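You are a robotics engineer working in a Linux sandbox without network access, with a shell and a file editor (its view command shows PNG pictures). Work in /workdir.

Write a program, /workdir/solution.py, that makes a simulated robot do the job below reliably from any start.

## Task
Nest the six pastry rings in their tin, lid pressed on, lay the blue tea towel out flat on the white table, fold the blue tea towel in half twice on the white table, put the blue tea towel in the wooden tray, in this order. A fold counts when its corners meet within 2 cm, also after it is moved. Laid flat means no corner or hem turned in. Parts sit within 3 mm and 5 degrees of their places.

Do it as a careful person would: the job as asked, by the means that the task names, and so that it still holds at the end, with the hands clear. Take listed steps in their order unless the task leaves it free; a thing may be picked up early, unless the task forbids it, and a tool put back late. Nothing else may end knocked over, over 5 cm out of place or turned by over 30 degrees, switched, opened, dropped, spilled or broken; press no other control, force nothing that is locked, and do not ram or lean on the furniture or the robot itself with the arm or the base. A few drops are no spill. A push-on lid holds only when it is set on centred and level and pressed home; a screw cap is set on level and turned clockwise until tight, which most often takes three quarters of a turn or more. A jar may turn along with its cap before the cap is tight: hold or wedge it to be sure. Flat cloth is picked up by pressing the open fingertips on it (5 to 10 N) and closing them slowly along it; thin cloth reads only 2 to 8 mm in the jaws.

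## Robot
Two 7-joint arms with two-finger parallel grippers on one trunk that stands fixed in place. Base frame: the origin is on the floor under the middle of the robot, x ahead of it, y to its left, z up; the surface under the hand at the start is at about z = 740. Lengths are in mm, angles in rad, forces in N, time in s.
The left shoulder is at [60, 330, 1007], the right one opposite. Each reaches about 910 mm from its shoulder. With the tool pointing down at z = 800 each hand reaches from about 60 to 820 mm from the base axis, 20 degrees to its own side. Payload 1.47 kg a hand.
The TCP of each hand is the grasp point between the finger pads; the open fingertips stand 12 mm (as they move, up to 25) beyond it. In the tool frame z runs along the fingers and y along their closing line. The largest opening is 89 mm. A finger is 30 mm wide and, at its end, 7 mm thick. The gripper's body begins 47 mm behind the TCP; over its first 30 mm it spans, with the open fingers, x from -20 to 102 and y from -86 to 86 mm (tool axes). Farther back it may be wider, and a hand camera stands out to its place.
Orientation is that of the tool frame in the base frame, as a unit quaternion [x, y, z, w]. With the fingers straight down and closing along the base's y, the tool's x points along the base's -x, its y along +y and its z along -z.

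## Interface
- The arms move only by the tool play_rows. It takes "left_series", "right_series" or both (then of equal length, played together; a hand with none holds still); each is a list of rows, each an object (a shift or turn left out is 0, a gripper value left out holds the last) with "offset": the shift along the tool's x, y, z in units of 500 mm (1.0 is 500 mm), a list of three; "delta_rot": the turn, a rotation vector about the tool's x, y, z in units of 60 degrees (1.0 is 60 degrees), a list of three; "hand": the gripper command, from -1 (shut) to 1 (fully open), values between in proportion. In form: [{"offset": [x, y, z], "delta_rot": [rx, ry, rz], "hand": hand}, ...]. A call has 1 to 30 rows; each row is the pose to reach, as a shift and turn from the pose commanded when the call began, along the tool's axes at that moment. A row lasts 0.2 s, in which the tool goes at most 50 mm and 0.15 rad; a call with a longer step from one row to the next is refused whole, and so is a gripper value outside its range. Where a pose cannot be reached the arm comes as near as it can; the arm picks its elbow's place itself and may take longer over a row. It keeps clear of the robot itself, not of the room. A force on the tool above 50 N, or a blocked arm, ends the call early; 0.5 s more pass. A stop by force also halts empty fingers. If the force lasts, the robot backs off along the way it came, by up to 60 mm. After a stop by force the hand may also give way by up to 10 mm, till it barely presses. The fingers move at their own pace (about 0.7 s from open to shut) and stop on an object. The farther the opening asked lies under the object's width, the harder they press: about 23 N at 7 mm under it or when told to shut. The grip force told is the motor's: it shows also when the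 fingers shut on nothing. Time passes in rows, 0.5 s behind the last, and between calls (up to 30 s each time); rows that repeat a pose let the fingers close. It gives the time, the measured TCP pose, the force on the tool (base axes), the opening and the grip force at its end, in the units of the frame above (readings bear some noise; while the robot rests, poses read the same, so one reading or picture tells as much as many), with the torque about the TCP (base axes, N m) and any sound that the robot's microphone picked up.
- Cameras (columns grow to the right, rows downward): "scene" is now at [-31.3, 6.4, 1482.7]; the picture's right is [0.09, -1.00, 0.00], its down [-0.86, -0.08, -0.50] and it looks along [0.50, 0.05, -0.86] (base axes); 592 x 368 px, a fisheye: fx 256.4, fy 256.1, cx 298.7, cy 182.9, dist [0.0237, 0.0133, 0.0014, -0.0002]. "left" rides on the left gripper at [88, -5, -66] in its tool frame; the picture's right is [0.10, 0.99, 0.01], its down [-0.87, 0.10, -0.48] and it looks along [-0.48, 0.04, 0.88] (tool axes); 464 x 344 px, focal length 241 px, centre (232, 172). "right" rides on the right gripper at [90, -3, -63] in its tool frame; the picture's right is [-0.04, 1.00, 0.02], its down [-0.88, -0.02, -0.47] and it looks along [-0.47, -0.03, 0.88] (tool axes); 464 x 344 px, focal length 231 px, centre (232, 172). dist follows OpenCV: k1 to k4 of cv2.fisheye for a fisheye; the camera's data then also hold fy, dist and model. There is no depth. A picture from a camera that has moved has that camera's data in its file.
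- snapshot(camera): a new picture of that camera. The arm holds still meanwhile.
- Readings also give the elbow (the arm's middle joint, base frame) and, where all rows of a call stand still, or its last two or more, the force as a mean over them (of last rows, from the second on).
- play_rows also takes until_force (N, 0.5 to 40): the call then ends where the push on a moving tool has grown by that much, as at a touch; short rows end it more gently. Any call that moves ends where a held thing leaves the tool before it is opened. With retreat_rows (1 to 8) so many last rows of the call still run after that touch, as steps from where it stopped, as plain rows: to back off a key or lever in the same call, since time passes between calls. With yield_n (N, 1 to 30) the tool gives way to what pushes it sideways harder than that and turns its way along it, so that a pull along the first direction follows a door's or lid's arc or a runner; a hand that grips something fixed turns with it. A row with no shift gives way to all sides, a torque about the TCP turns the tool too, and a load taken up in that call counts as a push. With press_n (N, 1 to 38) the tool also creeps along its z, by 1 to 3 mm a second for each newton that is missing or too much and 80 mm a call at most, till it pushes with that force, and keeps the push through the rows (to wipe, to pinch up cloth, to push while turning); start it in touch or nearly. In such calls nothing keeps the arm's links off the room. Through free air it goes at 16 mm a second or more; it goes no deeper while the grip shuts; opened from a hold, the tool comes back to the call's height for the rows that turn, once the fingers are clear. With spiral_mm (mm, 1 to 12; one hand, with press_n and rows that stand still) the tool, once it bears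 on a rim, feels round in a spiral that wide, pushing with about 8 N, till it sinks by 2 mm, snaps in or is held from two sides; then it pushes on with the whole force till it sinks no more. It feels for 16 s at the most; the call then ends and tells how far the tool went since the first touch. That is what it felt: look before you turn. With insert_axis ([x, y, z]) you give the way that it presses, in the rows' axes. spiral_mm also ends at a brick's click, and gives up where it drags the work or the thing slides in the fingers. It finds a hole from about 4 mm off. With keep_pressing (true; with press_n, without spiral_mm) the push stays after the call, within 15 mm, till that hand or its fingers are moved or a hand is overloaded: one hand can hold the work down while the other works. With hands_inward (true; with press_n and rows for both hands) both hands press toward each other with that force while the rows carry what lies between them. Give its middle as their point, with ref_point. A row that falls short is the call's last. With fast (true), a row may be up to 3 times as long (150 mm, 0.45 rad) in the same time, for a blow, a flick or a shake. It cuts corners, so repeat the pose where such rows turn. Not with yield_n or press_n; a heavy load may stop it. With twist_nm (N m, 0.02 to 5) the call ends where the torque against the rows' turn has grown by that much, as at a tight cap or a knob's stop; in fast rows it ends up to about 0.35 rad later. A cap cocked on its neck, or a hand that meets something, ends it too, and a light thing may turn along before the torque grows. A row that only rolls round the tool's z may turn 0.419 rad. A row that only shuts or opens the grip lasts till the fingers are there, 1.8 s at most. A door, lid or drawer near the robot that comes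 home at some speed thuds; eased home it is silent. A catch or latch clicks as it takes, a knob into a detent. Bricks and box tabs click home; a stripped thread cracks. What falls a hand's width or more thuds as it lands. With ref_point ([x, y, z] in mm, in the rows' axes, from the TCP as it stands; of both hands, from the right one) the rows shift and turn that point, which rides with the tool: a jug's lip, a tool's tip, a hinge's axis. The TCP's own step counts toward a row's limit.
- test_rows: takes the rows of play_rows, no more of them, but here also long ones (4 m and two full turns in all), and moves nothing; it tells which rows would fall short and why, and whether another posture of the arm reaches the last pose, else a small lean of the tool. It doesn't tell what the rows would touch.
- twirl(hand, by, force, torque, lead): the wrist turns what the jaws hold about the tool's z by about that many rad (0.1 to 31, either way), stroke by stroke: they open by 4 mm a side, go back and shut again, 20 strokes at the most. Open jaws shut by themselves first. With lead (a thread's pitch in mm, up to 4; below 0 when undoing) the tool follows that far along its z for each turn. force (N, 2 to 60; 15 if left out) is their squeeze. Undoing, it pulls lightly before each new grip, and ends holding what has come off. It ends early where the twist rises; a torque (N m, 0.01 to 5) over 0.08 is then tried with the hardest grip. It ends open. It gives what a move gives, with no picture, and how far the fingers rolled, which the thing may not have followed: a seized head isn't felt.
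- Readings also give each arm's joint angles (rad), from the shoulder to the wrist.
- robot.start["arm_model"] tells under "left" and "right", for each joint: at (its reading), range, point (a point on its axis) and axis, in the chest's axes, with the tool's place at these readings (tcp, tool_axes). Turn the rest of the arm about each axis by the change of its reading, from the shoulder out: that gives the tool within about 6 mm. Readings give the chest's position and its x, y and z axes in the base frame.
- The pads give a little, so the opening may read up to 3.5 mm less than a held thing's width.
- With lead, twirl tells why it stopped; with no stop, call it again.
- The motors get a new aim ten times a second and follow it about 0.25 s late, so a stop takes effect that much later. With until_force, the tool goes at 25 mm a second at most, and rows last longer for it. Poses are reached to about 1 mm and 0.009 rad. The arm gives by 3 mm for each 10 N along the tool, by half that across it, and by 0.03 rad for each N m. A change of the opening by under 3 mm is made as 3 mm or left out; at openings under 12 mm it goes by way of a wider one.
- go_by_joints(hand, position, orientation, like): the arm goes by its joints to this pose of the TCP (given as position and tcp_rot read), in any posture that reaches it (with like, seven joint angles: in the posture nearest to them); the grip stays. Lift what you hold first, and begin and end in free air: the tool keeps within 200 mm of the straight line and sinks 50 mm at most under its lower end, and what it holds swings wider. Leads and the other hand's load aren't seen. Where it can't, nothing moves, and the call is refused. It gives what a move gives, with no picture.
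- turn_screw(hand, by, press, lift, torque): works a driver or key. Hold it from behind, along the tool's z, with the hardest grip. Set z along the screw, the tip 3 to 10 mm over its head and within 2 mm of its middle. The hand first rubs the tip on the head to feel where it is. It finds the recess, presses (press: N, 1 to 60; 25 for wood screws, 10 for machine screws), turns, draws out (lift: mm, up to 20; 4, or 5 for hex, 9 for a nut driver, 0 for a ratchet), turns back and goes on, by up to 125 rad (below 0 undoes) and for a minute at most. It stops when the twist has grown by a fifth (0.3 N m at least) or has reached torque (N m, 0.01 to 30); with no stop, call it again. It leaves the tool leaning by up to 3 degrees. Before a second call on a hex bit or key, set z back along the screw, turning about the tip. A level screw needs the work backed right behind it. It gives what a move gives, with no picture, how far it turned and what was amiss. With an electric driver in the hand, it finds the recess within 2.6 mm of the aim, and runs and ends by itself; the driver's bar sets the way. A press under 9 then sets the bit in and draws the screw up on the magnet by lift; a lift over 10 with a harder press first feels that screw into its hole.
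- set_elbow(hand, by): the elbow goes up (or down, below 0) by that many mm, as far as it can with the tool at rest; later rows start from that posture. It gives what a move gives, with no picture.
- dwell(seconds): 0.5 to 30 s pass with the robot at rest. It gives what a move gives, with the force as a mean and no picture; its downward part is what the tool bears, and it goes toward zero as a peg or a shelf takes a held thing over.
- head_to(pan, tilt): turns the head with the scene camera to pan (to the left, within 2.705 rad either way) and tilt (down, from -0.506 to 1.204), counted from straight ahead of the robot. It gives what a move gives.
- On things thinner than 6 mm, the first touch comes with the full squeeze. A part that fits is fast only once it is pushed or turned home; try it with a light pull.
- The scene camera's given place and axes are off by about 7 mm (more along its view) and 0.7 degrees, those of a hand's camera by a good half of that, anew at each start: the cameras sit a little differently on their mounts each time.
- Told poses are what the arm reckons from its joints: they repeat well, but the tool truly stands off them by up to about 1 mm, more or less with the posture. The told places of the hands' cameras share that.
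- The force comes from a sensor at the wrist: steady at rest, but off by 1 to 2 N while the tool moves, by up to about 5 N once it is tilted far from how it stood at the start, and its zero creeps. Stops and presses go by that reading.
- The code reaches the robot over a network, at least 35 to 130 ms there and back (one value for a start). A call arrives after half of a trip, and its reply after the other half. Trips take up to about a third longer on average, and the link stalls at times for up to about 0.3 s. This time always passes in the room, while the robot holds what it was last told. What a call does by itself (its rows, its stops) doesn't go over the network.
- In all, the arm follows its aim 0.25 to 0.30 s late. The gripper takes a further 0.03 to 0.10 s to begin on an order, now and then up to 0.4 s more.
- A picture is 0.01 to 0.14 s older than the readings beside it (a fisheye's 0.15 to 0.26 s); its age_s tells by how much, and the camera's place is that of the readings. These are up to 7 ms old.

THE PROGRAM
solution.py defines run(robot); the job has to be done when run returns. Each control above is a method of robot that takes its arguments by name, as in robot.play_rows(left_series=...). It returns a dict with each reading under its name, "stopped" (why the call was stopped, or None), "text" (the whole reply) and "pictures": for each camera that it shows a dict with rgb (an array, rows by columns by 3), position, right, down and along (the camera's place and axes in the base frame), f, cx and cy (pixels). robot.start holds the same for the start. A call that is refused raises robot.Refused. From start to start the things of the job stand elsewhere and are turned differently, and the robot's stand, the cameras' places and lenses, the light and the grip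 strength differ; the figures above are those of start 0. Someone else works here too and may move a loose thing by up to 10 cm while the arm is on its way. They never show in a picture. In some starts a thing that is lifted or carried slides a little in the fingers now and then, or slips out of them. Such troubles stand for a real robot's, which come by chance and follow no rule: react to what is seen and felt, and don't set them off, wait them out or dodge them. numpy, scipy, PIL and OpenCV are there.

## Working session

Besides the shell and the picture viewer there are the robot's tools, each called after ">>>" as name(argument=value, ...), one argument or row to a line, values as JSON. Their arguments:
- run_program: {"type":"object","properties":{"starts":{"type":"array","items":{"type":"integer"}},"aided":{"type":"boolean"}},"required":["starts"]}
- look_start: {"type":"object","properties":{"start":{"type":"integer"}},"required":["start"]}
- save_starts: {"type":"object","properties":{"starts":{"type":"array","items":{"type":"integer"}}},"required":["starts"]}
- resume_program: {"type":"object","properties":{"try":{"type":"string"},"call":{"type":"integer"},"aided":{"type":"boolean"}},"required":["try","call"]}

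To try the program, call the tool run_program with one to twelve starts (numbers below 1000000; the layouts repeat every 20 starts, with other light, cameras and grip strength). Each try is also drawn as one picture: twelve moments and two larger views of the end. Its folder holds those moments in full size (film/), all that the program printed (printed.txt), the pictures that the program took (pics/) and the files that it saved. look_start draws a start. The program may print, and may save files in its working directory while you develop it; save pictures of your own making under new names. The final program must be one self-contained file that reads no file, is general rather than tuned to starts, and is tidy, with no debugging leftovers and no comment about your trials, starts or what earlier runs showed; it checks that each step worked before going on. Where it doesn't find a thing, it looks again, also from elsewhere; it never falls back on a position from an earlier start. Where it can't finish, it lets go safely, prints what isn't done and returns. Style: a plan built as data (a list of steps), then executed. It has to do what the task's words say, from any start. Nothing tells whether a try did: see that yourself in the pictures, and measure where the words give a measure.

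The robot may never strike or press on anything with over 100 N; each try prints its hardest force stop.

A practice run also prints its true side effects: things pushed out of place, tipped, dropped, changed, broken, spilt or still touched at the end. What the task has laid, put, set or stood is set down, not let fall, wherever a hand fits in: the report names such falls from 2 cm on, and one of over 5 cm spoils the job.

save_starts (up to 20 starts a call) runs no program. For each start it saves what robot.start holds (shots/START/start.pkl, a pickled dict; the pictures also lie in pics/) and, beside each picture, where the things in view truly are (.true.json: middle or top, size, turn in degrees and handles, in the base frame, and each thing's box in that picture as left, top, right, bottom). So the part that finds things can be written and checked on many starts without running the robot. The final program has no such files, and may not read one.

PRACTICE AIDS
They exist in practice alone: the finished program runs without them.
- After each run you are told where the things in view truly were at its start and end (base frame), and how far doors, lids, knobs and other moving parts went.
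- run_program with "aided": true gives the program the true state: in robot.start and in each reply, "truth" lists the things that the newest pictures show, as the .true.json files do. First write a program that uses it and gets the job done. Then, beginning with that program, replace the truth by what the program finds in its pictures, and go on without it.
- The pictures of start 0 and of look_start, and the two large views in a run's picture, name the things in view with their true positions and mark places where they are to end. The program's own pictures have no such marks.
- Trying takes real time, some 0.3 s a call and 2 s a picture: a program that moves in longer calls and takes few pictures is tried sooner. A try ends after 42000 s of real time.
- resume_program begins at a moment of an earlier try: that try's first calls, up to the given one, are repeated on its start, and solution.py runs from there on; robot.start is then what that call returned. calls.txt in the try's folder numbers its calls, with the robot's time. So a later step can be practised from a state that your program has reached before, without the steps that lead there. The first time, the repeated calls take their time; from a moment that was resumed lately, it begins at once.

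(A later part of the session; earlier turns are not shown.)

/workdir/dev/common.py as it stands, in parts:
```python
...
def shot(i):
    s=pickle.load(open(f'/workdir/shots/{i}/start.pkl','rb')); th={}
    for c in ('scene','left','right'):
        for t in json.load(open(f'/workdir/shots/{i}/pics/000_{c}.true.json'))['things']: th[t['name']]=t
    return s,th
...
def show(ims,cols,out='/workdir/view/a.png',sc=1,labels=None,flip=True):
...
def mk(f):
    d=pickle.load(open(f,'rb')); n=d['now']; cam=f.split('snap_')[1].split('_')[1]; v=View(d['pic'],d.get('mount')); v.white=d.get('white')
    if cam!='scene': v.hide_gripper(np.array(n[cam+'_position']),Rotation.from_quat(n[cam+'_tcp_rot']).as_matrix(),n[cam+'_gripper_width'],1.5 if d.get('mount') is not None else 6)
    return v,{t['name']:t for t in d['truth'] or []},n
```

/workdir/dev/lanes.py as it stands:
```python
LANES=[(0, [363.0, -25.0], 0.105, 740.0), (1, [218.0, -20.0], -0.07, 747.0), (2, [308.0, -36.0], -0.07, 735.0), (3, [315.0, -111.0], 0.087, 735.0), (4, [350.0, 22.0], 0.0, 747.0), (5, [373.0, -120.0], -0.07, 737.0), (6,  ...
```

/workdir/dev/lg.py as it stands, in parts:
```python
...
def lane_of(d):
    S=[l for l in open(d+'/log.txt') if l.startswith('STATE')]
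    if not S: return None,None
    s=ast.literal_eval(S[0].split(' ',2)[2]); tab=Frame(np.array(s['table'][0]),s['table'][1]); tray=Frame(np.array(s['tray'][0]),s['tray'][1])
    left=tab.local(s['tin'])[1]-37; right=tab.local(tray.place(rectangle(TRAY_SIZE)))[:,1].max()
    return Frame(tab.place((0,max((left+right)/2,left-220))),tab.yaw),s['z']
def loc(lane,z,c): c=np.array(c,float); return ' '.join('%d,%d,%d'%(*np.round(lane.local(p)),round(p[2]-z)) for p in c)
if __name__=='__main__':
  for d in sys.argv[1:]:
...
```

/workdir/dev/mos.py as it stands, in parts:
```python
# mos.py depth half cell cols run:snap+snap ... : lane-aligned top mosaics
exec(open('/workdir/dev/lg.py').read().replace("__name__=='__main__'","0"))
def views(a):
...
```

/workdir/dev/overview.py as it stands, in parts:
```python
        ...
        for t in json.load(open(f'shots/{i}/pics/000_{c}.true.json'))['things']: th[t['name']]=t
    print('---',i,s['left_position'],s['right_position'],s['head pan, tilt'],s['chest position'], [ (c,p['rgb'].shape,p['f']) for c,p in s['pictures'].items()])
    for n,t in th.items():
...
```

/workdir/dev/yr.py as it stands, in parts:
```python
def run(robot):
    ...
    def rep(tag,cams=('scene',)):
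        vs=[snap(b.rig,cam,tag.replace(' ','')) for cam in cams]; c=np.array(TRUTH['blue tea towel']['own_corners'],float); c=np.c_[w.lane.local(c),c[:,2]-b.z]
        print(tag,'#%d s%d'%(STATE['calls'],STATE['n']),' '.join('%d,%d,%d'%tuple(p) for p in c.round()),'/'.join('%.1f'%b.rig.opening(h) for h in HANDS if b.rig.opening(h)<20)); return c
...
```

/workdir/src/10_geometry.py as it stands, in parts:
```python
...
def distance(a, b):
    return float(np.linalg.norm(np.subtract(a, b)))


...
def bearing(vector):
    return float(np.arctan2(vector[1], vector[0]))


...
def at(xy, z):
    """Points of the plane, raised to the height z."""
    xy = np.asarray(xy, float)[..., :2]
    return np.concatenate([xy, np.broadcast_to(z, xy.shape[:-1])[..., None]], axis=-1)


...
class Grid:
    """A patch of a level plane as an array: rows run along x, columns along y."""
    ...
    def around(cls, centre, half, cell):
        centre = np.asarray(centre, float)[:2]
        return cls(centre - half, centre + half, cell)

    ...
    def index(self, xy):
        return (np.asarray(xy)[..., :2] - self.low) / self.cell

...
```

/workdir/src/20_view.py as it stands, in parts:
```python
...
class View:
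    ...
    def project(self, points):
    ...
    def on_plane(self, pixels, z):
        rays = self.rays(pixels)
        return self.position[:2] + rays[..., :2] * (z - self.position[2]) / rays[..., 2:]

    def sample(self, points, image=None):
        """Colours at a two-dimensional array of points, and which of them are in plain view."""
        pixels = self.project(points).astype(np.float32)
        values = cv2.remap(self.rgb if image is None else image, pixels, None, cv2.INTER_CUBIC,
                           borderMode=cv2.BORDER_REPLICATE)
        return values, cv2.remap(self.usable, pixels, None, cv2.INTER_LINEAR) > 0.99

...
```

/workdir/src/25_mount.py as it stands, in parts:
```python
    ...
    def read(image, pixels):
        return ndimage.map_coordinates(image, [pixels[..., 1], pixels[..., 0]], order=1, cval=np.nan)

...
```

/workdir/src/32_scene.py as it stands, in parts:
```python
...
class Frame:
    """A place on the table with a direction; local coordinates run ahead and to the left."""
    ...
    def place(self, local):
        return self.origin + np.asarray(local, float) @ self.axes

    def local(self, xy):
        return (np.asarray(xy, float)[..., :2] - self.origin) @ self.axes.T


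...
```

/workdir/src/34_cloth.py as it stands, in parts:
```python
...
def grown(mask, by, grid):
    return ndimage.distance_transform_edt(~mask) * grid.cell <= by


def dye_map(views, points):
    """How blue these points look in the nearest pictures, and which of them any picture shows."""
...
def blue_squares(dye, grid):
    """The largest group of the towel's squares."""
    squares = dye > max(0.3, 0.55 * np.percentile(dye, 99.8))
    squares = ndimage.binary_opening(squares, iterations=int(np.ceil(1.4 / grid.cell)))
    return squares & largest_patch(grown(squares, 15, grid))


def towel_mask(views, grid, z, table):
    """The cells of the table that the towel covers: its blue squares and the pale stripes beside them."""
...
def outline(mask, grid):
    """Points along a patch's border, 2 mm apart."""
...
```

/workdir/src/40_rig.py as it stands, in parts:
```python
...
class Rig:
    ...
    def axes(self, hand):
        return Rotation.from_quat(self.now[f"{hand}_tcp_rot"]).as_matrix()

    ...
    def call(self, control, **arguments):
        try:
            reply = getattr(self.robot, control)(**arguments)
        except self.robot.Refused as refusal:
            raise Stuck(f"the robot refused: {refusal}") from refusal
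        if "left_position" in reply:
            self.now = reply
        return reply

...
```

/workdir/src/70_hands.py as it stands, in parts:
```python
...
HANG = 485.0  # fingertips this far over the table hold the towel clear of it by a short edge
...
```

View /workdir/view/a.png

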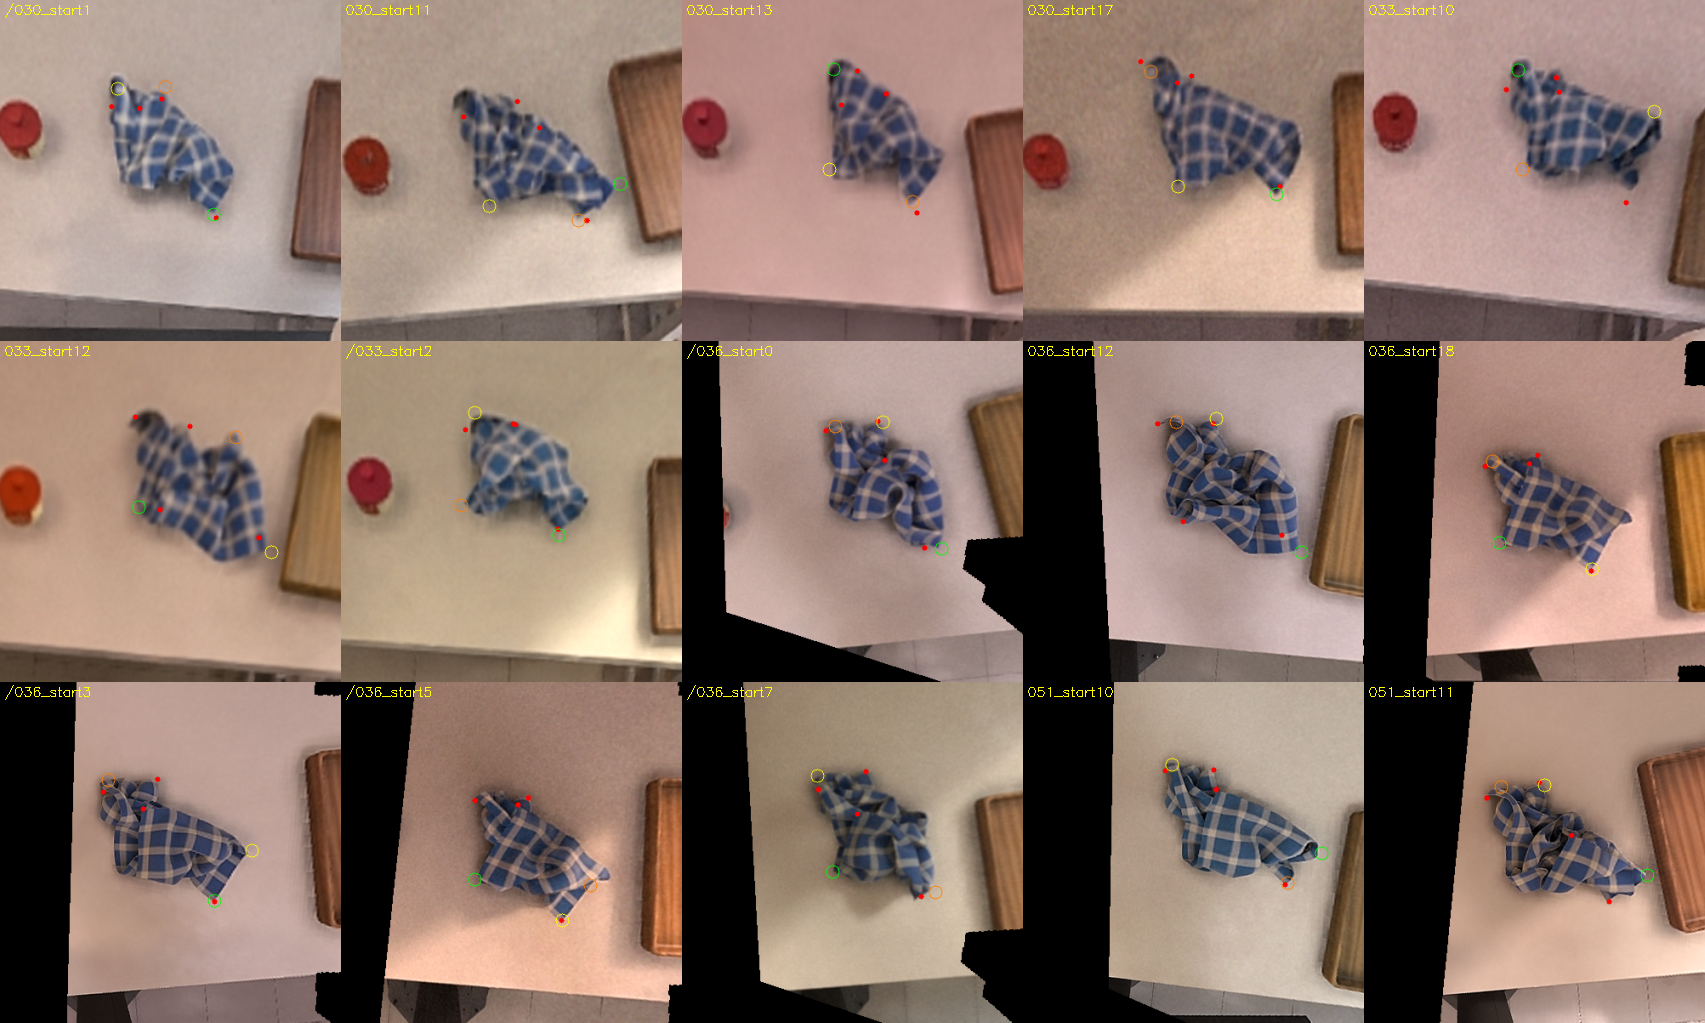

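```bash
cd /workdir && cat > dev/t10.py <<'E'
exec(open('/workdir/dev/lg.py').read().replace("__name__=='__main__'","0"))
CHECK=40.2; STRIPE=11.8
def corner_fit(dye,grid,place,yaw,R=float(sys.argv[2])):
    steps=np.arange(-18,R,3.0)
    prof=[ndimage.gaussian_filter1d(np.where((steps+s)%CHECK<STRIPE,0.3,1.0)*(steps>0),0.8) for s in (0,STRIPE)]
    uv=np.stack(np.meshgrid(steps,steps,indexing='ij'),-1); near=(uv.sum(-1)<1.35*R)
    T=np.array([np.outer(a,b)[near] for a in prof for b in prof]); T-=T.mean(1,keepdims=True); T/=np.linalg.norm(T,axis=1,keepdims=True)
    best=(-1,)
    places=Grid.around(place,15,3).xy.reshape(-1,2)
    for y in yaw+np.arange(-0.6,0.61,0.1):
        v=grid.sample(dye,places[:,None]+Frame(np.zeros(2),y-np.pi/4).place(uv[near])); v-=v.mean(1,keepdims=True); v/=np.linalg.norm(v,axis=1,keepdims=True)+1e-9
        s=(v@T.T).max(1); best=max(best,(s.max(),tuple(places[s.argmax()]),y))
    return best
ims=[];labs=[]
seen=set()
for f in sorted(glob.glob('/workdir/runs/0[35][61]*/snap*take_any_tip*')):
    d=f.rsplit('/',1)[0]; first=d not in seen; seen.add(d)
    if first!=(sys.argv[1]=='1') or ('051_start10' in d and not first): continue
    v,tr,now=mk(f)
    if 'blue tea towel' not in tr: continue
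    lane,z=lane_of(d)
    if lane is None: continue
    G=Grid.around(lane.place((240,0)),300,1.5)
    try: b=outline(towel_mask([v],G,z+3,lane),G)
    except Stuck: continue
    C=np.array(tr['blue tea towel']['own_corners']); dye,_=dye_map([v],at(G.xy,z+3))
    chord = np.roll(b, -12, axis=0) - np.roll(b, 12, axis=0); out = b - np.roll(b, 12, axis=0)
    sense = np.sign(cv2.contourArea(b.astype(np.float32), oriented=True))
    bulge = sense * (out[:, 0] * chord[:, 1] - out[:, 1] * chord[:, 0]) / (np.linalg.norm(chord, axis=1) + 1e-9)
    pk=np.flatnonzero((bulge > 8) & (bulge == ndimage.maximum_filter1d(bulge, 21, mode="wrap")))
    im,s=v.sample(at(G.xy,z+3)); im=np.clip(im*190/np.percentile(im,90)*s[...,None],0,255).astype(np.uint8).copy(); ix=lambda p:tuple(int(round(x)) for x in G.index(p)[::-1])
    R=sorted([corner_fit(dye,G,b[i],bearing(np.roll(b,-12,0)[i]+np.roll(b,12,0)[i]-2*b[i])) for i in pk],key=lambda r:-r[0])
    print(d[-11:],f.split('snap_')[1][:3],' '.join('%s(%d,%d %.2f)'%('*' if (np.linalg.norm(C-at(c,z+2),axis=1)).min()<15 else '',*lane.local(c),m) for m,c,y in R[:4]))
    for p in C: cv2.circle(im,ix(v.on_plane(v.project(p),z+3)),3,(255,0,0),-1)
    for k,r in enumerate(R[:3]): cv2.circle(im,ix(r[1]),8,[(0,255,0),(255,255,0),(255,128,0)][k],1)
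    ims.append(im); labs.append(d[-11:])
show(ims[:15],5,labels=labs,sc=0.85)
E
python3 dev/t10.py 1 50; python3 dev/t10.py 1 65;  python3 dev/t10.py 0 65
```

```text
/036_start0 045 (327,37 0.84) (153,-151 0.80) *(398,27 0.79) (397,-84 0.79)
036_start12 045 (396,43 0.85) (187,-201 0.82) (347,-115 0.81) (348,-131 0.80)
036_start18 048 (126,-106 0.93) (168,19 0.86) *(324,70 0.81) (181,57 0.81)
/036_start3 058 *(145,-64 0.96) *(373,8 0.87) (224,-148 0.85) (208,102 0.74)
/036_start5 049 *(121,-97 0.94) (181,52 0.83) *(327,62 0.83) (267,-119 0.81)
/036_start7 041 (387,-49 0.89) (300,-137 0.86) (157,-133 0.86) (158,-89 0.85)
051_start10 051 (202,-183 0.85) *(381,75 0.83) (277,-203 0.74) (299,71 0.74)
051_start11 045 (180,-205 0.93) (309,-97 0.85) *(362,-29 0.83) (154,-139 0.81)
051_start12 044 (392,47 0.85) (186,-199 0.82) (344,-118 0.81) (410,-31 0.79)
/051_start5 044 *(118,-106 0.94) (167,14 0.86) (178,49 0.83) (198,-185 0.82)
/051_start8 043 (236,-116 0.90) (388,70 0.89) (227,93 0.84) (142,-46 0.79)
/036_start0 045 (145,-150 0.76) (331,46 0.73) (404,21 0.72) (241,53 0.70)
036_start12 045 (184,-201 0.84) (410,-31 0.76) (399,34 0.76) (314,-191 0.73)
036_start18 048 *(118,-93 0.86) *(314,83 0.74) (340,-29 0.71) (178,54 0.70)
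/036_start3 058 *(138,-79 0.90) (379,7 0.76) (224,-148 0.76) (206,81 0.71)
/036_start5 049 *(116,-107 0.88) (175,48 0.77) *(314,76 0.76) (267,-119 0.76)
/036_start7 041 (160,-133 0.78) (204,45 0.77) (296,-146 0.77) (390,-52 0.74)
051_start10 051 *(202,-177 0.82) (396,53 0.76) (299,66 0.68) (254,-236 0.66)
051_start11 045 (183,-202 0.80) (364,-36 0.77) (164,27 0.69) (148,-54 0.68)
051_start12 044 (183,-199 0.84) (410,-28 0.77) (397,33 0.76) (347,-121 0.71)
/051_start5 044 *(115,-104 0.87) (178,49 0.76) *(313,75 0.75) (339,-40 0.75)
/051_start8 043 (388,70 0.88) (242,-116 0.82) (230,105 0.79) *(151,-67 0.65)
/036_start0 053 (416,16 0.88) (149,-147 0.86) (219,117 0.80) (324,-87 0.76)
/036_start0 061 (41,-120 0.94) (387,53 0.79) (6,-9 0.74) (415,8 0.69)
036_start12 055 (321,68 0.77) (63,189 0.77) (60,122 0.76) (151,274 0.76)
036_start12 062 (163,81 0.84) (142,72 0.83) (145,-122 0.70) (405,-49 0.67)
036_start18 074 (255,-128 0.96) *(94,115 0.93) (240,107 0.92) (31,-30 0.92)
/036_start3 070 (361,111 0.88) (166,-119 0.85) *(101,141 0.84) (6,77 0.82)
/036_start5 053 (381,-104 0.90) (79,-18 0.84) (161,-57 0.83) (454,32 0.79)
/036_start5 057 (219,150 0.96) (422,32 0.86) *(173,27 0.84) (259,-100 0.64)
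/036_start5 061 (175,-99 0.95) (451,-16 0.87) (284,51 0.80) (95,20 0.75)
/036_start5 065 (151,-49 0.87) (481,-6 0.84) *(152,44 0.75) (447,84 0.73)
/036_start5 072 *(137,-113 0.96) (329,245 0.92) (337,-249 0.86) *(219,119 0.80)
/036_start7 051 (141,76 0.86) (438,184 0.83) (286,55 0.81) (114,295 0.80)
051_start11 050 *(55,7 0.96) (349,-199 0.96) (71,74 0.70) (415,110 0.60)
051_start11 053 (109,-139 0.83) (331,70 0.78) (69,-63 0.73) (105,-116 0.68)
051_start11 058 (249,165 0.91) (299,-246 0.83) (161,106 0.82) (381,-252 0.76)
051_start11 080 *(100,-181 0.97) (322,-170 0.90) (325,146 0.81) *(90,175 0.80)
051_start11 085 *(150,28 0.96) (294,-197 0.85) *(222,-125 0.82) (287,167 0.81)
051_start12 049 *(229,158 0.96) *(213,-179 0.83) (338,-264 0.80) (369,201 0.73)
/051_start5 047 *(120,-92 0.85) (178,50 0.76) (183,-138 0.76) (281,-126 0.75)
/051_start5 053 (141,-202 0.89) (279,-151 0.88) (138,90 0.83) (309,-123 0.80)
/051_start5 063 (121,-121 0.86) (441,-102 0.83) *(453,116 0.77) *(138,137 0.76)
/051_start5 068 *(130,-25 0.96) (332,-241 0.89) (337,231 0.79)
/051_start5 076 (221,60 0.85) (269,-190 0.82) (265,-193 0.80) (99,-110 0.79)
/051_start5 081 *(221,-187 0.93) (242,48 0.85) (432,-104 0.79) (366,205 0.77)
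/051_start5 086 *(175,-116 0.86) (396,180 0.84) (306,205 0.83) (358,-248 0.70)
/051_start5 091 *(188,-219 0.96) (208,19 0.91) (363,193 0.80) (415,61 0.79)
/051_start8 048 (377,-233 0.92) *(233,-172 0.85) (283,120 0.74) *(277,-234 0.69)
/051_start8 054 (288,171 0.85) (138,26 0.85) (81,75 0.83) (164,233 0.76)
```

View /workdir/view/a.png

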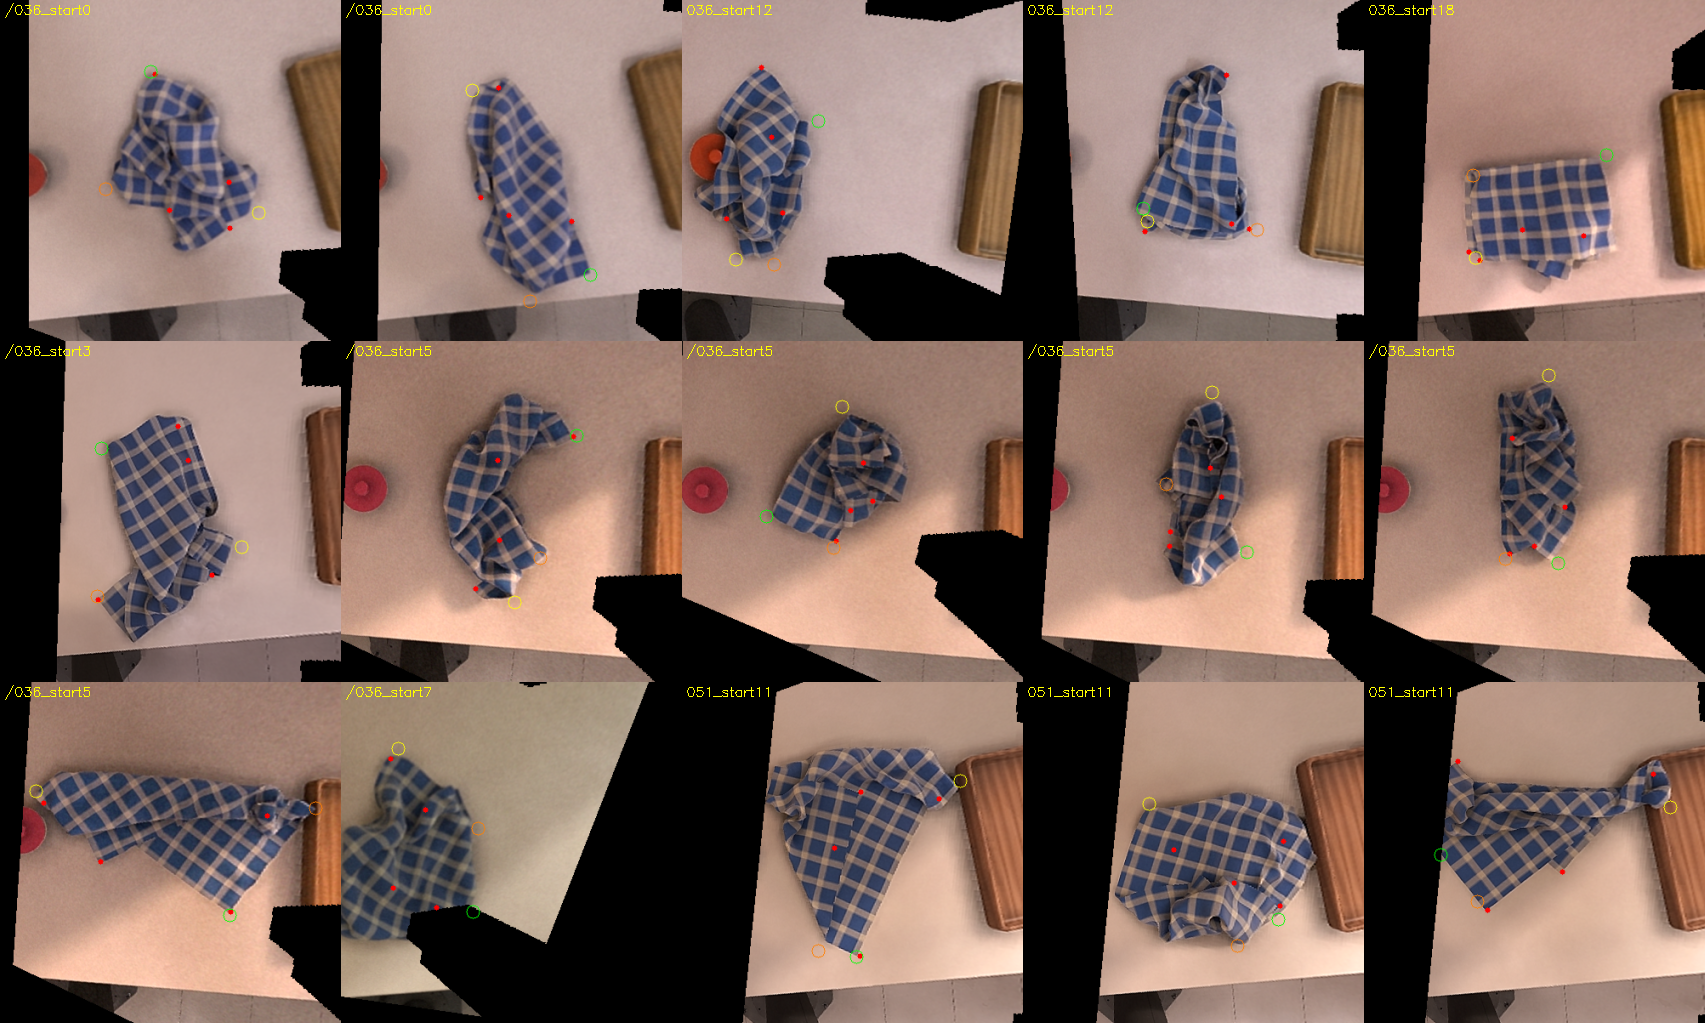

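```bash
cd /workdir && python3 dev/lg.py runs/051_start8 runs/051_start12 | cut -c1-170; python3 - <<'E'
exec(open('/workdir/dev/common.py').read())
for i in (0,3,11):
    s,th=shot(i); print([k for k in th if 'pastry' not in k])
E
```

```text
== runs/051_start8
s41 STEP lay the towel out flat call 148 min 4
s44 scoop {L:(233,-84 to103 a2.10)},52) (2.70,88.50)
s45 hanging_length R) -> 427 
s47 scoop {R:(55,-101 to55 a1.79)},42) (2.70,1.90)
s47 stretch 600) -> 426.53 (2.70,1.90)
s49 scoop {L:(379,169 to-129 a1.02)},52) (11,88.90)
s50 hanging_length R) -> 460 
s52 STUCK the towel is not in the grip
s52 STEP lay the towel out flat call 204 min 13
s55 scoop {L:(65,73 to14 a1.56)},42) (1.90,88.90)
s56 hanging_length R) -> 532 
s58 scoop {R:(194,-51 to128 a1.36)},42) (1.90,1.90)
s58 stretch 600) -> 470.86 (1.90,1.90)
s60 scoop {R:(276,120 to-160 a1.58)},42) (1.90,2.30)
s60 stretch 345) -> 280.24 (1.90,2.30)
s63 scoop {L:(302,148 to-135 a1.57),R:(301,-177 to135 a1.56)},42) (2.30,1.90)
s63 take_corners array(599,2),1) -> True T 161,162,0 149,-154,10 270,-156,19 271,124,19 open 0.54
s63 stretch 345) -> 272.28 (2.30,1.90)
s66 T lay_flat 41,176,3 46,-152,10 504,-164,10 510,148,0 open 0.98 top 753.0 sides [328,458,312,469]
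s68 fit_sheet 46,-155 507,-160 513,159 40,179 sides[460,319,472,333] flaw13.1) T 41,176,3 46,-152,10 505,-166,7 512,155,0 open 0.98
s68 STEP fold the towel in half call 268 min 21
s70 fit_sheet 46,-154 507,-160 513,159 41,179 sides[460,319,471,333] flaw12.9) T 41,176,3 46,-152,10 505,-166,7 512,155,0 open 0.98
s70 gather (2.30,2.30)
s72 fit_sheet 94,-165 322,-165 326,164 93,175 sides[228,328,232,339] flaw9.0) T 97,172,12 96,-155,11 93,-168,5 100,165,8 open 0.51
s72 STEP fold the towel in half again call 282 min 22
s74 fit_sheet 92,-165 322,-165 326,165 94,174 sides[230,330,232,338] flaw9.4) T 97,172,12 96,-155,11 93,-168,5 100,165,8 open 0.51
s76 fit_sheet 0,-180 205,-183 208,152 1,158 sides[205,335,206,337] flaw13.0) T -24,157,-3 -25,-167,3 -20,-181,-13 -20,149,-7 open 0.5
s76 clasp R,[202.4,72.9],[0.0,-1.0],-3.13) (88.90,2.70)
s76 scoop {L:(207,152 to-136 a1.57)},46,1.50) (2.30,2.70)
s78 lying_end (.) -> F(89,-101 -1.9) T 325,-89,158 97,-99,9 82,-97,6 325,-93,148 open 0.38
s80 fit_sheet 84,-101 261,-103 258,135 88,127 sides[177,237,170,228] flaw8.2) T 99,-98,16 97,-99,9 82,-97,6 104,-96,13 open 0.27
s80 STEP put the towel in the tray call 313 min 26
s84 fit_sheet 85,-100 261,-103 258,136 87,127 sides[176,239,170,226] flaw5.9) T 99,-98,16 97,-99,9 82,-97,6 104,-96,13 open 0.27
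s84 STUCK the fingers closed on something other than the towel
s86 fit_sheet 91,-96 263,-104 259,136 86,127 sides[171,239,172,223] flaw11.3) T 103,-97,22 118,-83,0 97,-87,0 110,-93,14 open 0.27
s86 STEP put the towel in the tray call 331 min 26
s90 fit_sheet 92,-98 263,-103 258,135 86,128 sides[170,238,172,226] flaw11.2) T 103,-97,22 118,-83,0 97,-87,0 110,-93,14 open 0.27
s90 scoop {R:(92,-97 to45 a1.57)},80) (88.50,5.30)
s91 fit_sheet 126,-445 361,-455 362,-307 129,-297 sides[235,147,233,148] flaw10.1) T 246,-368,18 343,-424,6 347,-435,6 346,-423,27 open 0.25
s91 STUCK the towel does not lie folded in the tray
s93 fit_sheet 128,-383 325,-385 281,-283 121,-284 sides[197,111,160,99] flaw15.5) T 246,-368,18 343,-424,6 347,-435,6 346,-423,27 open 0.25
s93 STUCK the towel does not lie squarely folded
s95 fit_sheet 119,-383 356,-385 311,-275 117,-285 sides[237,118,194,98] flaw9.8) T 246,-368,18 343,-424,6 347,-435,6 346,-423,27 open 0.25
s95 STUCK the towel does not lie squarely folded
s97 fit_sheet 123,-382 368,-384 355,-277 129,-284 sides[245,108,226,98] flaw8.3) T 246,-368,18 343,-424,6 347,-435,6 346,-423,27 open 0.25
s97 STUCK the towel does not lie flat
== runs/051_start12
s42 STEP lay the towel out flat call 160 min 4
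s45 scoop {R:(185,-185 to50 a1.49)},42) (88.80,2)
s46 hanging_length L) -> 532 
s48 scoop {L:(46,41 to-66 a1.08)},52) (3.30,2)
s48 stretch 600) -> 457.44 (3.30,2)
s50 scoop {L:(225,164 to-36 a1.58)},42) (2,88.40)
s51 hanging_length R) -> 505 
s53 scoop {R:(211,-59 to108 a1.60)},42) (2,2)
s53 stretch 600) -> 554.26 (2,2)
s55 scoop {R:(259,84 to180 a1.61)},42) (2,2)
s55 stretch 345) -> 289.28 (2,2)
s58 scoop {L:(307,155 to-140 a1.62),R:(306,-175 to128 a1.51)},42) (2,2.30)
s58 take_corners array(600,2),1) -> True T 171,-141,34 144,153,3 277,130,22 279,-149,30 open 0.56
s58 stretch 345) -> 294.29 (2,2.30)
s61 T lay_flat 43,-169,6 51,156,11 507,154,19 509,-159,9 open 1.0 top 765.0 sides [325,456,313,466]
   #252 left (row 9: the arm is stretched; short by 12.0 mm and 0.035 rad)
s61 STUCK an arm did not get to its place
s61 STEP lay the towel out flat call 253 min 17
s64 scoop {L:(57,170 to-50 a1.55),R:(56,-161 to39 a1.55)},42) (2.30,2)
s64 take_corners array(710,2),-1) -> True T 79,-130,33 83,148,36 526,176,4 523,-148,10 open 0.98
s64 stretch 345) -> 281.47 (2.30,2)
s67 scoop {L:(294,175 to-140 a1.60),R:(300,-152 to131 a1.56)},42) (2,2.30)
s67 take_corners array(585,2),1) -> True T 135,-158,9 100,157,9 270,148,26 274,-125,31 open 0.52
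s67 stretch 345) -> 282.18 (2,2.30)
s70 T lay_flat 45,-160,7 61,170,11 520,156,7 511,-159,8 open 0.99 top 757.0 sides [331,459,315,465]
   #286 left (row 8: the arm is stretched; short by 5.0 mm and 0.017 rad)
s70 STUCK an arm did not get to its place
s70 STEP lay the towel out flat call 287 min 21
s73 scoop {L:(92,143 to-52 a1.59),R:(74,-185 to36 a1.55)},42) (2.30,2)
s73 take_corners array(681,2),-1) -> True T 104,-164,31 118,120,29 562,123,4 526,-188,1 open 0.98
s73 stretch 345) -> 295.75 (2.30,2)
s76 scoop {L:(308,197 to-139 a1.67),R:(323,-125 to133 a1.65)},42) (2,2.30)
s76 take_corners array(608,2),1) -> True T 110,-153,6 99,153,3 280,172,19 296,-101,30 open 0.55
s76 stretch 345) -> 289.07 (2,2.30)
s79 T lay_flat 46,-157,3 58,166,9 521,164,10 512,-156,8 open 1.0 top 758.0 sides [323,462,320,465]
   #321 left (row 9: the arm is stretched; short by 8.0 mm and 0.017 rad)
s79 STUCK an arm did not get to its place
s79 STEP lay the towel out flat call 322 min 24
s82 scoop {L:(67,164 to-56 a1.62),R:(47,-159 to39 a1.55)},42) (2.30,2)
s82 take_corners array(708,2),-1) -> True T 77,-140,34 85,131,18 525,167,3 514,-160,10 open 0.98
s82 stretch 345) -> 294.45 (2.30,2)
s85 scoop {L:(305,200 to-138 a1.64),R:(325,-126 to134 a1.53)},42) (2,2.30)
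s85 take_corners array(610,2),1) -> True T 114,-148,7 109,156,3 275,176,18 300,-100,29 open 0.55
s85 stretch 345) -> 291.19 (2,2.30)
s88 T lay_flat 47,-158,3 58,167,7 520,157,10 510,-163,9 open 1.0 top 757.0 sides [325,461,320,463]
   #355 left (row 9: the arm is stretched; short by 9.0 mm and 0.017 rad)
s88 STUCK an arm did not get to its place
['tin lid', 'blue tea towel', 'white table', 'linen tray', 'ring tin', 'wooden tray', 'green t-shirt']
['tin lid', 'blue tea towel', 'white table', 'linen tray', 'ring tin', 'green t-shirt', 'wooden tray']
['tin lid', 'blue tea towel', 'white table', 'linen tray', 'ring tin', 'wooden tray', 'green t-shirt']
```

```bash
cd /workdir && cat runs/057_start8/printed.txt | cut -c1-200; grep -n "press_n" runs/057_start8/log.txt | cut -c1-250; cat runs/056_start8/printed.txt | cut -c1-200; python3 dev/lay2.py | cut -c1-150
```

```text
  diag NR-FL minus NL-FR -14.9 [[47.0, -155.0], [507.0, -160.0], [513.0, 159.0], [41.0, 179.0]]
flat #4 s3 41,176,3 46,-152,10 505,-166,7 512,155,0 
[array([-1.4, -0.9,  5.3]), array([1.8, 1.1, 4.6])]
  diag NR-FL minus NL-FR 2.6 [[46.0, -152.0], [513.0, -160.0], [523.0, 164.0], [54.0, 177.0]]
flat #11 s5 51,176,4 40,-156,5 510,-164,0 522,164,0 
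[array([-1.8, -1.6,  5.5]), array([1.7, 2.2, 4.5])]
  diag NR-FL minus NL-FR 16.2 [[47.0, -144.0], [505.0, -155.0], [525.0, 158.0], [60.0, 167.0]]
flat #18 s7 59,170,4 41,-158,4 501,-161,0 524,165,0 
[array([-2.5, -1.7,  4.1]), array([2.5, 1.7, 4.6])]
  diag NR-FL minus NL-FR 51.2 [[49.0, -149.0], [500.0, -136.0], [526.0, 166.0], [68.0, 154.0]]
flat #25 s9 66,164,4 44,-159,4 495,-154,0 524,169,0 
STUCK the towel does not lie flat
stuck #29 s12 66,164,4 44,-159,4 495,-154,0 524,169,0 
8:  #6 play 10 {'press_n': 5} t=519 real 10.9    ('l', [726.8, 72.4, 760.5], [-1.4, -0.9, 5.3], 0.0) ('r', [276.5, -234.7, 760.6], [1.8, 1.1, 4.6], 0.0)
9:  #7 play 4 {'press_n': 5} t=521 real 5.8    ('l', [724.1, 72.1, 760.6], [-0.9, 0.7, 5.9], 0.0) ('r', [279.7, -232.9, 760.6], [-0.8, -0.4, 4.6], 0.0)
16:  #13 play 12 {'press_n': 5} t=532 real 10.0    ('l', [739.8, 79.6, 760.9], [-1.8, -1.6, 5.5], 0.0) ('r', [273.3, -234.4, 760.5], [1.7, 2.2, 4.5], 0.0)
17:  #14 play 5 {'press_n': 5} t=534 real 6.2    ('l', [733.6, 77.3, 760.7], [0.5, 0.1, 4.2], 0.0) ('r', [278.8, -231.6, 760.5], [-1.0, -1.4, 8.4], 0.0)
24:  #20 play 14 {'press_n': 5} t=546 real 12.7    ('l', [746.7, 77.1, 761.0], [-2.5, -1.7, 4.1], 0.0) ('r', [268.3, -229.5, 760.8], [2.5, 1.7, 4.6], 0.0)
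25:  #21 play 8 {'press_n': 5} t=548 real 9.0    ('l', [736.0, 72.5, 760.8], [0.1, 0.7, 4.5], 0.0) ('r', [280.7, -223.0, 760.8], [0.0, -0.3, 2.2], 0.0)
  diag NR-FL minus NL-FR -15.1 [[47.0, -155.0], [507.0, -160.0], [513.0, 158.0], [41.0, 179.0]]
flat #4 s3 41,176,3 46,-152,10 505,-166,7 512,155,0 
[array([-1.6, -1. ,  4.5]), array([1.2, 1.8, 5.6])]
pulled #7 s4 47,174,4 39,-154,8 505,-167,1 519,159,0 
stroked #9 s5 77,161,4 26,-161,4 481,-147,0 544,171,0 
  diag NR-FL minus NL-FR 67.9 [[255.0, 104.0], [553.0, -71.0], [691.0, 218.0], [400.0, 279.0]]
flat #13 s7 258,93,2 429,24,0 539,-77,0 662,223,0 
[array([-3.5,  0.9,  6.4]), array([2.2, 0.3, 8.4])]
pulled #16 s8 251,96,0 427,21,0 539,-77,0 670,224,0 
stroked #18 s9 206,90,19 407,-4,0 574,-61,0 634,256,0 
  diag NR-FL minus NL-FR 75.1 [[164.0, 85.0], [586.0, -52.0], [640.0, 251.0], [291.0, 261.0]]
flat #22 s11 175,105,18 367,-1,0 579,-54,0 598,269,0 
[array([ 0.5, -0.6,  2.9]), array([-0.8,  1. ,  4.1])]
pulled #25 s12 173,106,13 366,-4,0 588,-56,0 597,271,0 
stroked #27 s13 167,100,1 354,-19,0 627,-65,1 562,252,0 
  diag NR-FL minus NL-FR -52.4 [[174.0, -4.0], [635.0, -78.0], [579.0, 233.0], [202.0, 212.0]]
flat #31 s15 168,102,1 354,-19,0 629,-72,0 565,252,0 
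0 lane0 [363 -25] yaw 6 z740 w434 tin [245 253] trayNL [  93 -263] FL [ 389 -216] towel [277 -53]
1 lane0 [217 -20] yaw -4 z747 w439 tin [250 256] trayNL [  85 -219] FL [ 385 -229] towel [250  12]
2 lane0 [307 -36] yaw -4 z735 w444 tin [244 257] trayNL [  30 -249] FL [ 329 -223] towel [295   3]
3 lane0 [ 314 -110] yaw 5 z735 w471 tin [235 257] trayNL [  80 -251] FL [ 380 -256] towel [261  11]
4 lane0 [350  22] yaw 0 z747 w416 tin [237 244] trayNL [ 107 -244] FL [ 405 -207] towel [275 -35]
5 lane0 [ 372 -120] yaw -4 z737 w449 tin [247 256] trayNL [  77 -239] FL [ 377 -229] towel [233 -27]
6 lane0 [ 333 -122] yaw 3 z739 w446 tin [255 257] trayNL [  54 -247] FL [ 353 -226] towel [227  29]
7 lane0 [370  -6] yaw 4 z737 w439 tin [238 256] trayNL [  11 -240] FL [ 310 -219] towel [265 -38]
8 lane0 [228 -87] yaw 0 z734 w444 tin [250 257] trayNL [  56 -240] FL [ 356 -224] towel [270  20]
9 lane0 [250 -77] yaw -5 z736 w425 tin [226 249] trayNL [ 115 -212] FL [ 415 -222] towel [280 -34]
10 lane0 [ 273 -195] yaw -7 z739 w470 tin [247 257] trayNL [  40 -249] FL [ 339 -265] towel [289 -50]
11 lane0 [303 -74] yaw 5 z741 w385 tin [229 229] trayNL [  72 -229] FL [ 370 -192] towel [241 -32]
12 lane0 [ 361 -146] yaw -5 z746 w428 tin [228 250] trayNL [ 119 -213] FL [ 418 -240] towel [284 -45]
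13 lane0 [298 -23] yaw -4 z740 w403 tin [250 238] trayNL [  13 -269] FL [ 305 -201] towel [279 -46]
14 lane0 [ 325 -100] yaw -2 z743 w441 tin [250 257] trayNL [  94 -246] FL [ 393 -220] towel [306 -30]
15 lane0 [250 -19] yaw 5 z749 w397 tin [237 235] trayNL [ 108 -276] FL [ 398 -198] towel [289 -64]
16 lane0 [ 294 -120] yaw 4 z730 w440 tin [235 257] trayNL [  88 -236] FL [ 388 -220] towel [286 -33]
17 lane0 [282  -4] yaw 0 z733 w454 tin [228 257] trayNL [  83 -244] FL [ 383 -233] towel [295 -22]
18 lane0 [272   1] yaw 5 z736 w449 tin [230 257] trayNL [  43 -233] FL [ 343 -228] towel [237 -19]
19 lane0 [306 -85] yaw 2 z749 w430 tin [228 252] trayNL [  24 -215] FL [ 323 -235] towel [236 -33]
```

```bash
cd /workdir && cat > dev/t11.py <<'E'
exec(open('/workdir/dev/lg.py').read().replace("__name__=='__main__'","0"))
ims=[];labs=[]
for f in sorted(glob.glob('/workdir/runs/%s*/snap*scene_*hang*'%sys.argv[1])):
    d=f.rsplit('/',1)[0]; v,tr,now=mk(f); lane,z=lane_of(d)
    grid=Grid((HANG-230,-230),(HANG-90,230),3.0)
    dye,_=dye_map([v],at(lane.place((180,0)),z)+grid.xy@[(0,0,1),at(lane.axes[1],0)])
    sq=blue_squares(dye,grid); w=grown(sq,12,grid).mean()*460-24
    n=f.split('snap_')[1][:3]
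    G=Grid((0,-230),(520,230),2.0); P=at(lane.place(np.stack([np.full(G.shape,180),G.xy[...,1]],-1)),z+G.xy[...,0])
    im,s=v.sample(P); ims.append(im*190/np.percentile(im,90)); labs.append('%s:%s w%d sp%d'%(d.split('start')[1],n,w,distance(now['left_position'],now['right_position'])))
print(labs); show(ims,8,labels=labs,sc=0.8)
E
python3 dev/t11.py 051
```

```text
['11:065 w284 sp288', '11:068 w300 sp271', '11:092 w242 sp255', '11:093 w177 sp281', '12:056 w279 sp285', '12:059 w267 sp290', '12:065 w280 sp279', '12:068 w272 sp279', '12:074 w277 sp293', '12:077 w287 sp285', '12:083 w268 sp291', '12:086 w291 sp287', '5:060 w237 sp252', '5:061 w212 sp217', '8:061 w284 sp273', '8:064 w294 sp265']
```

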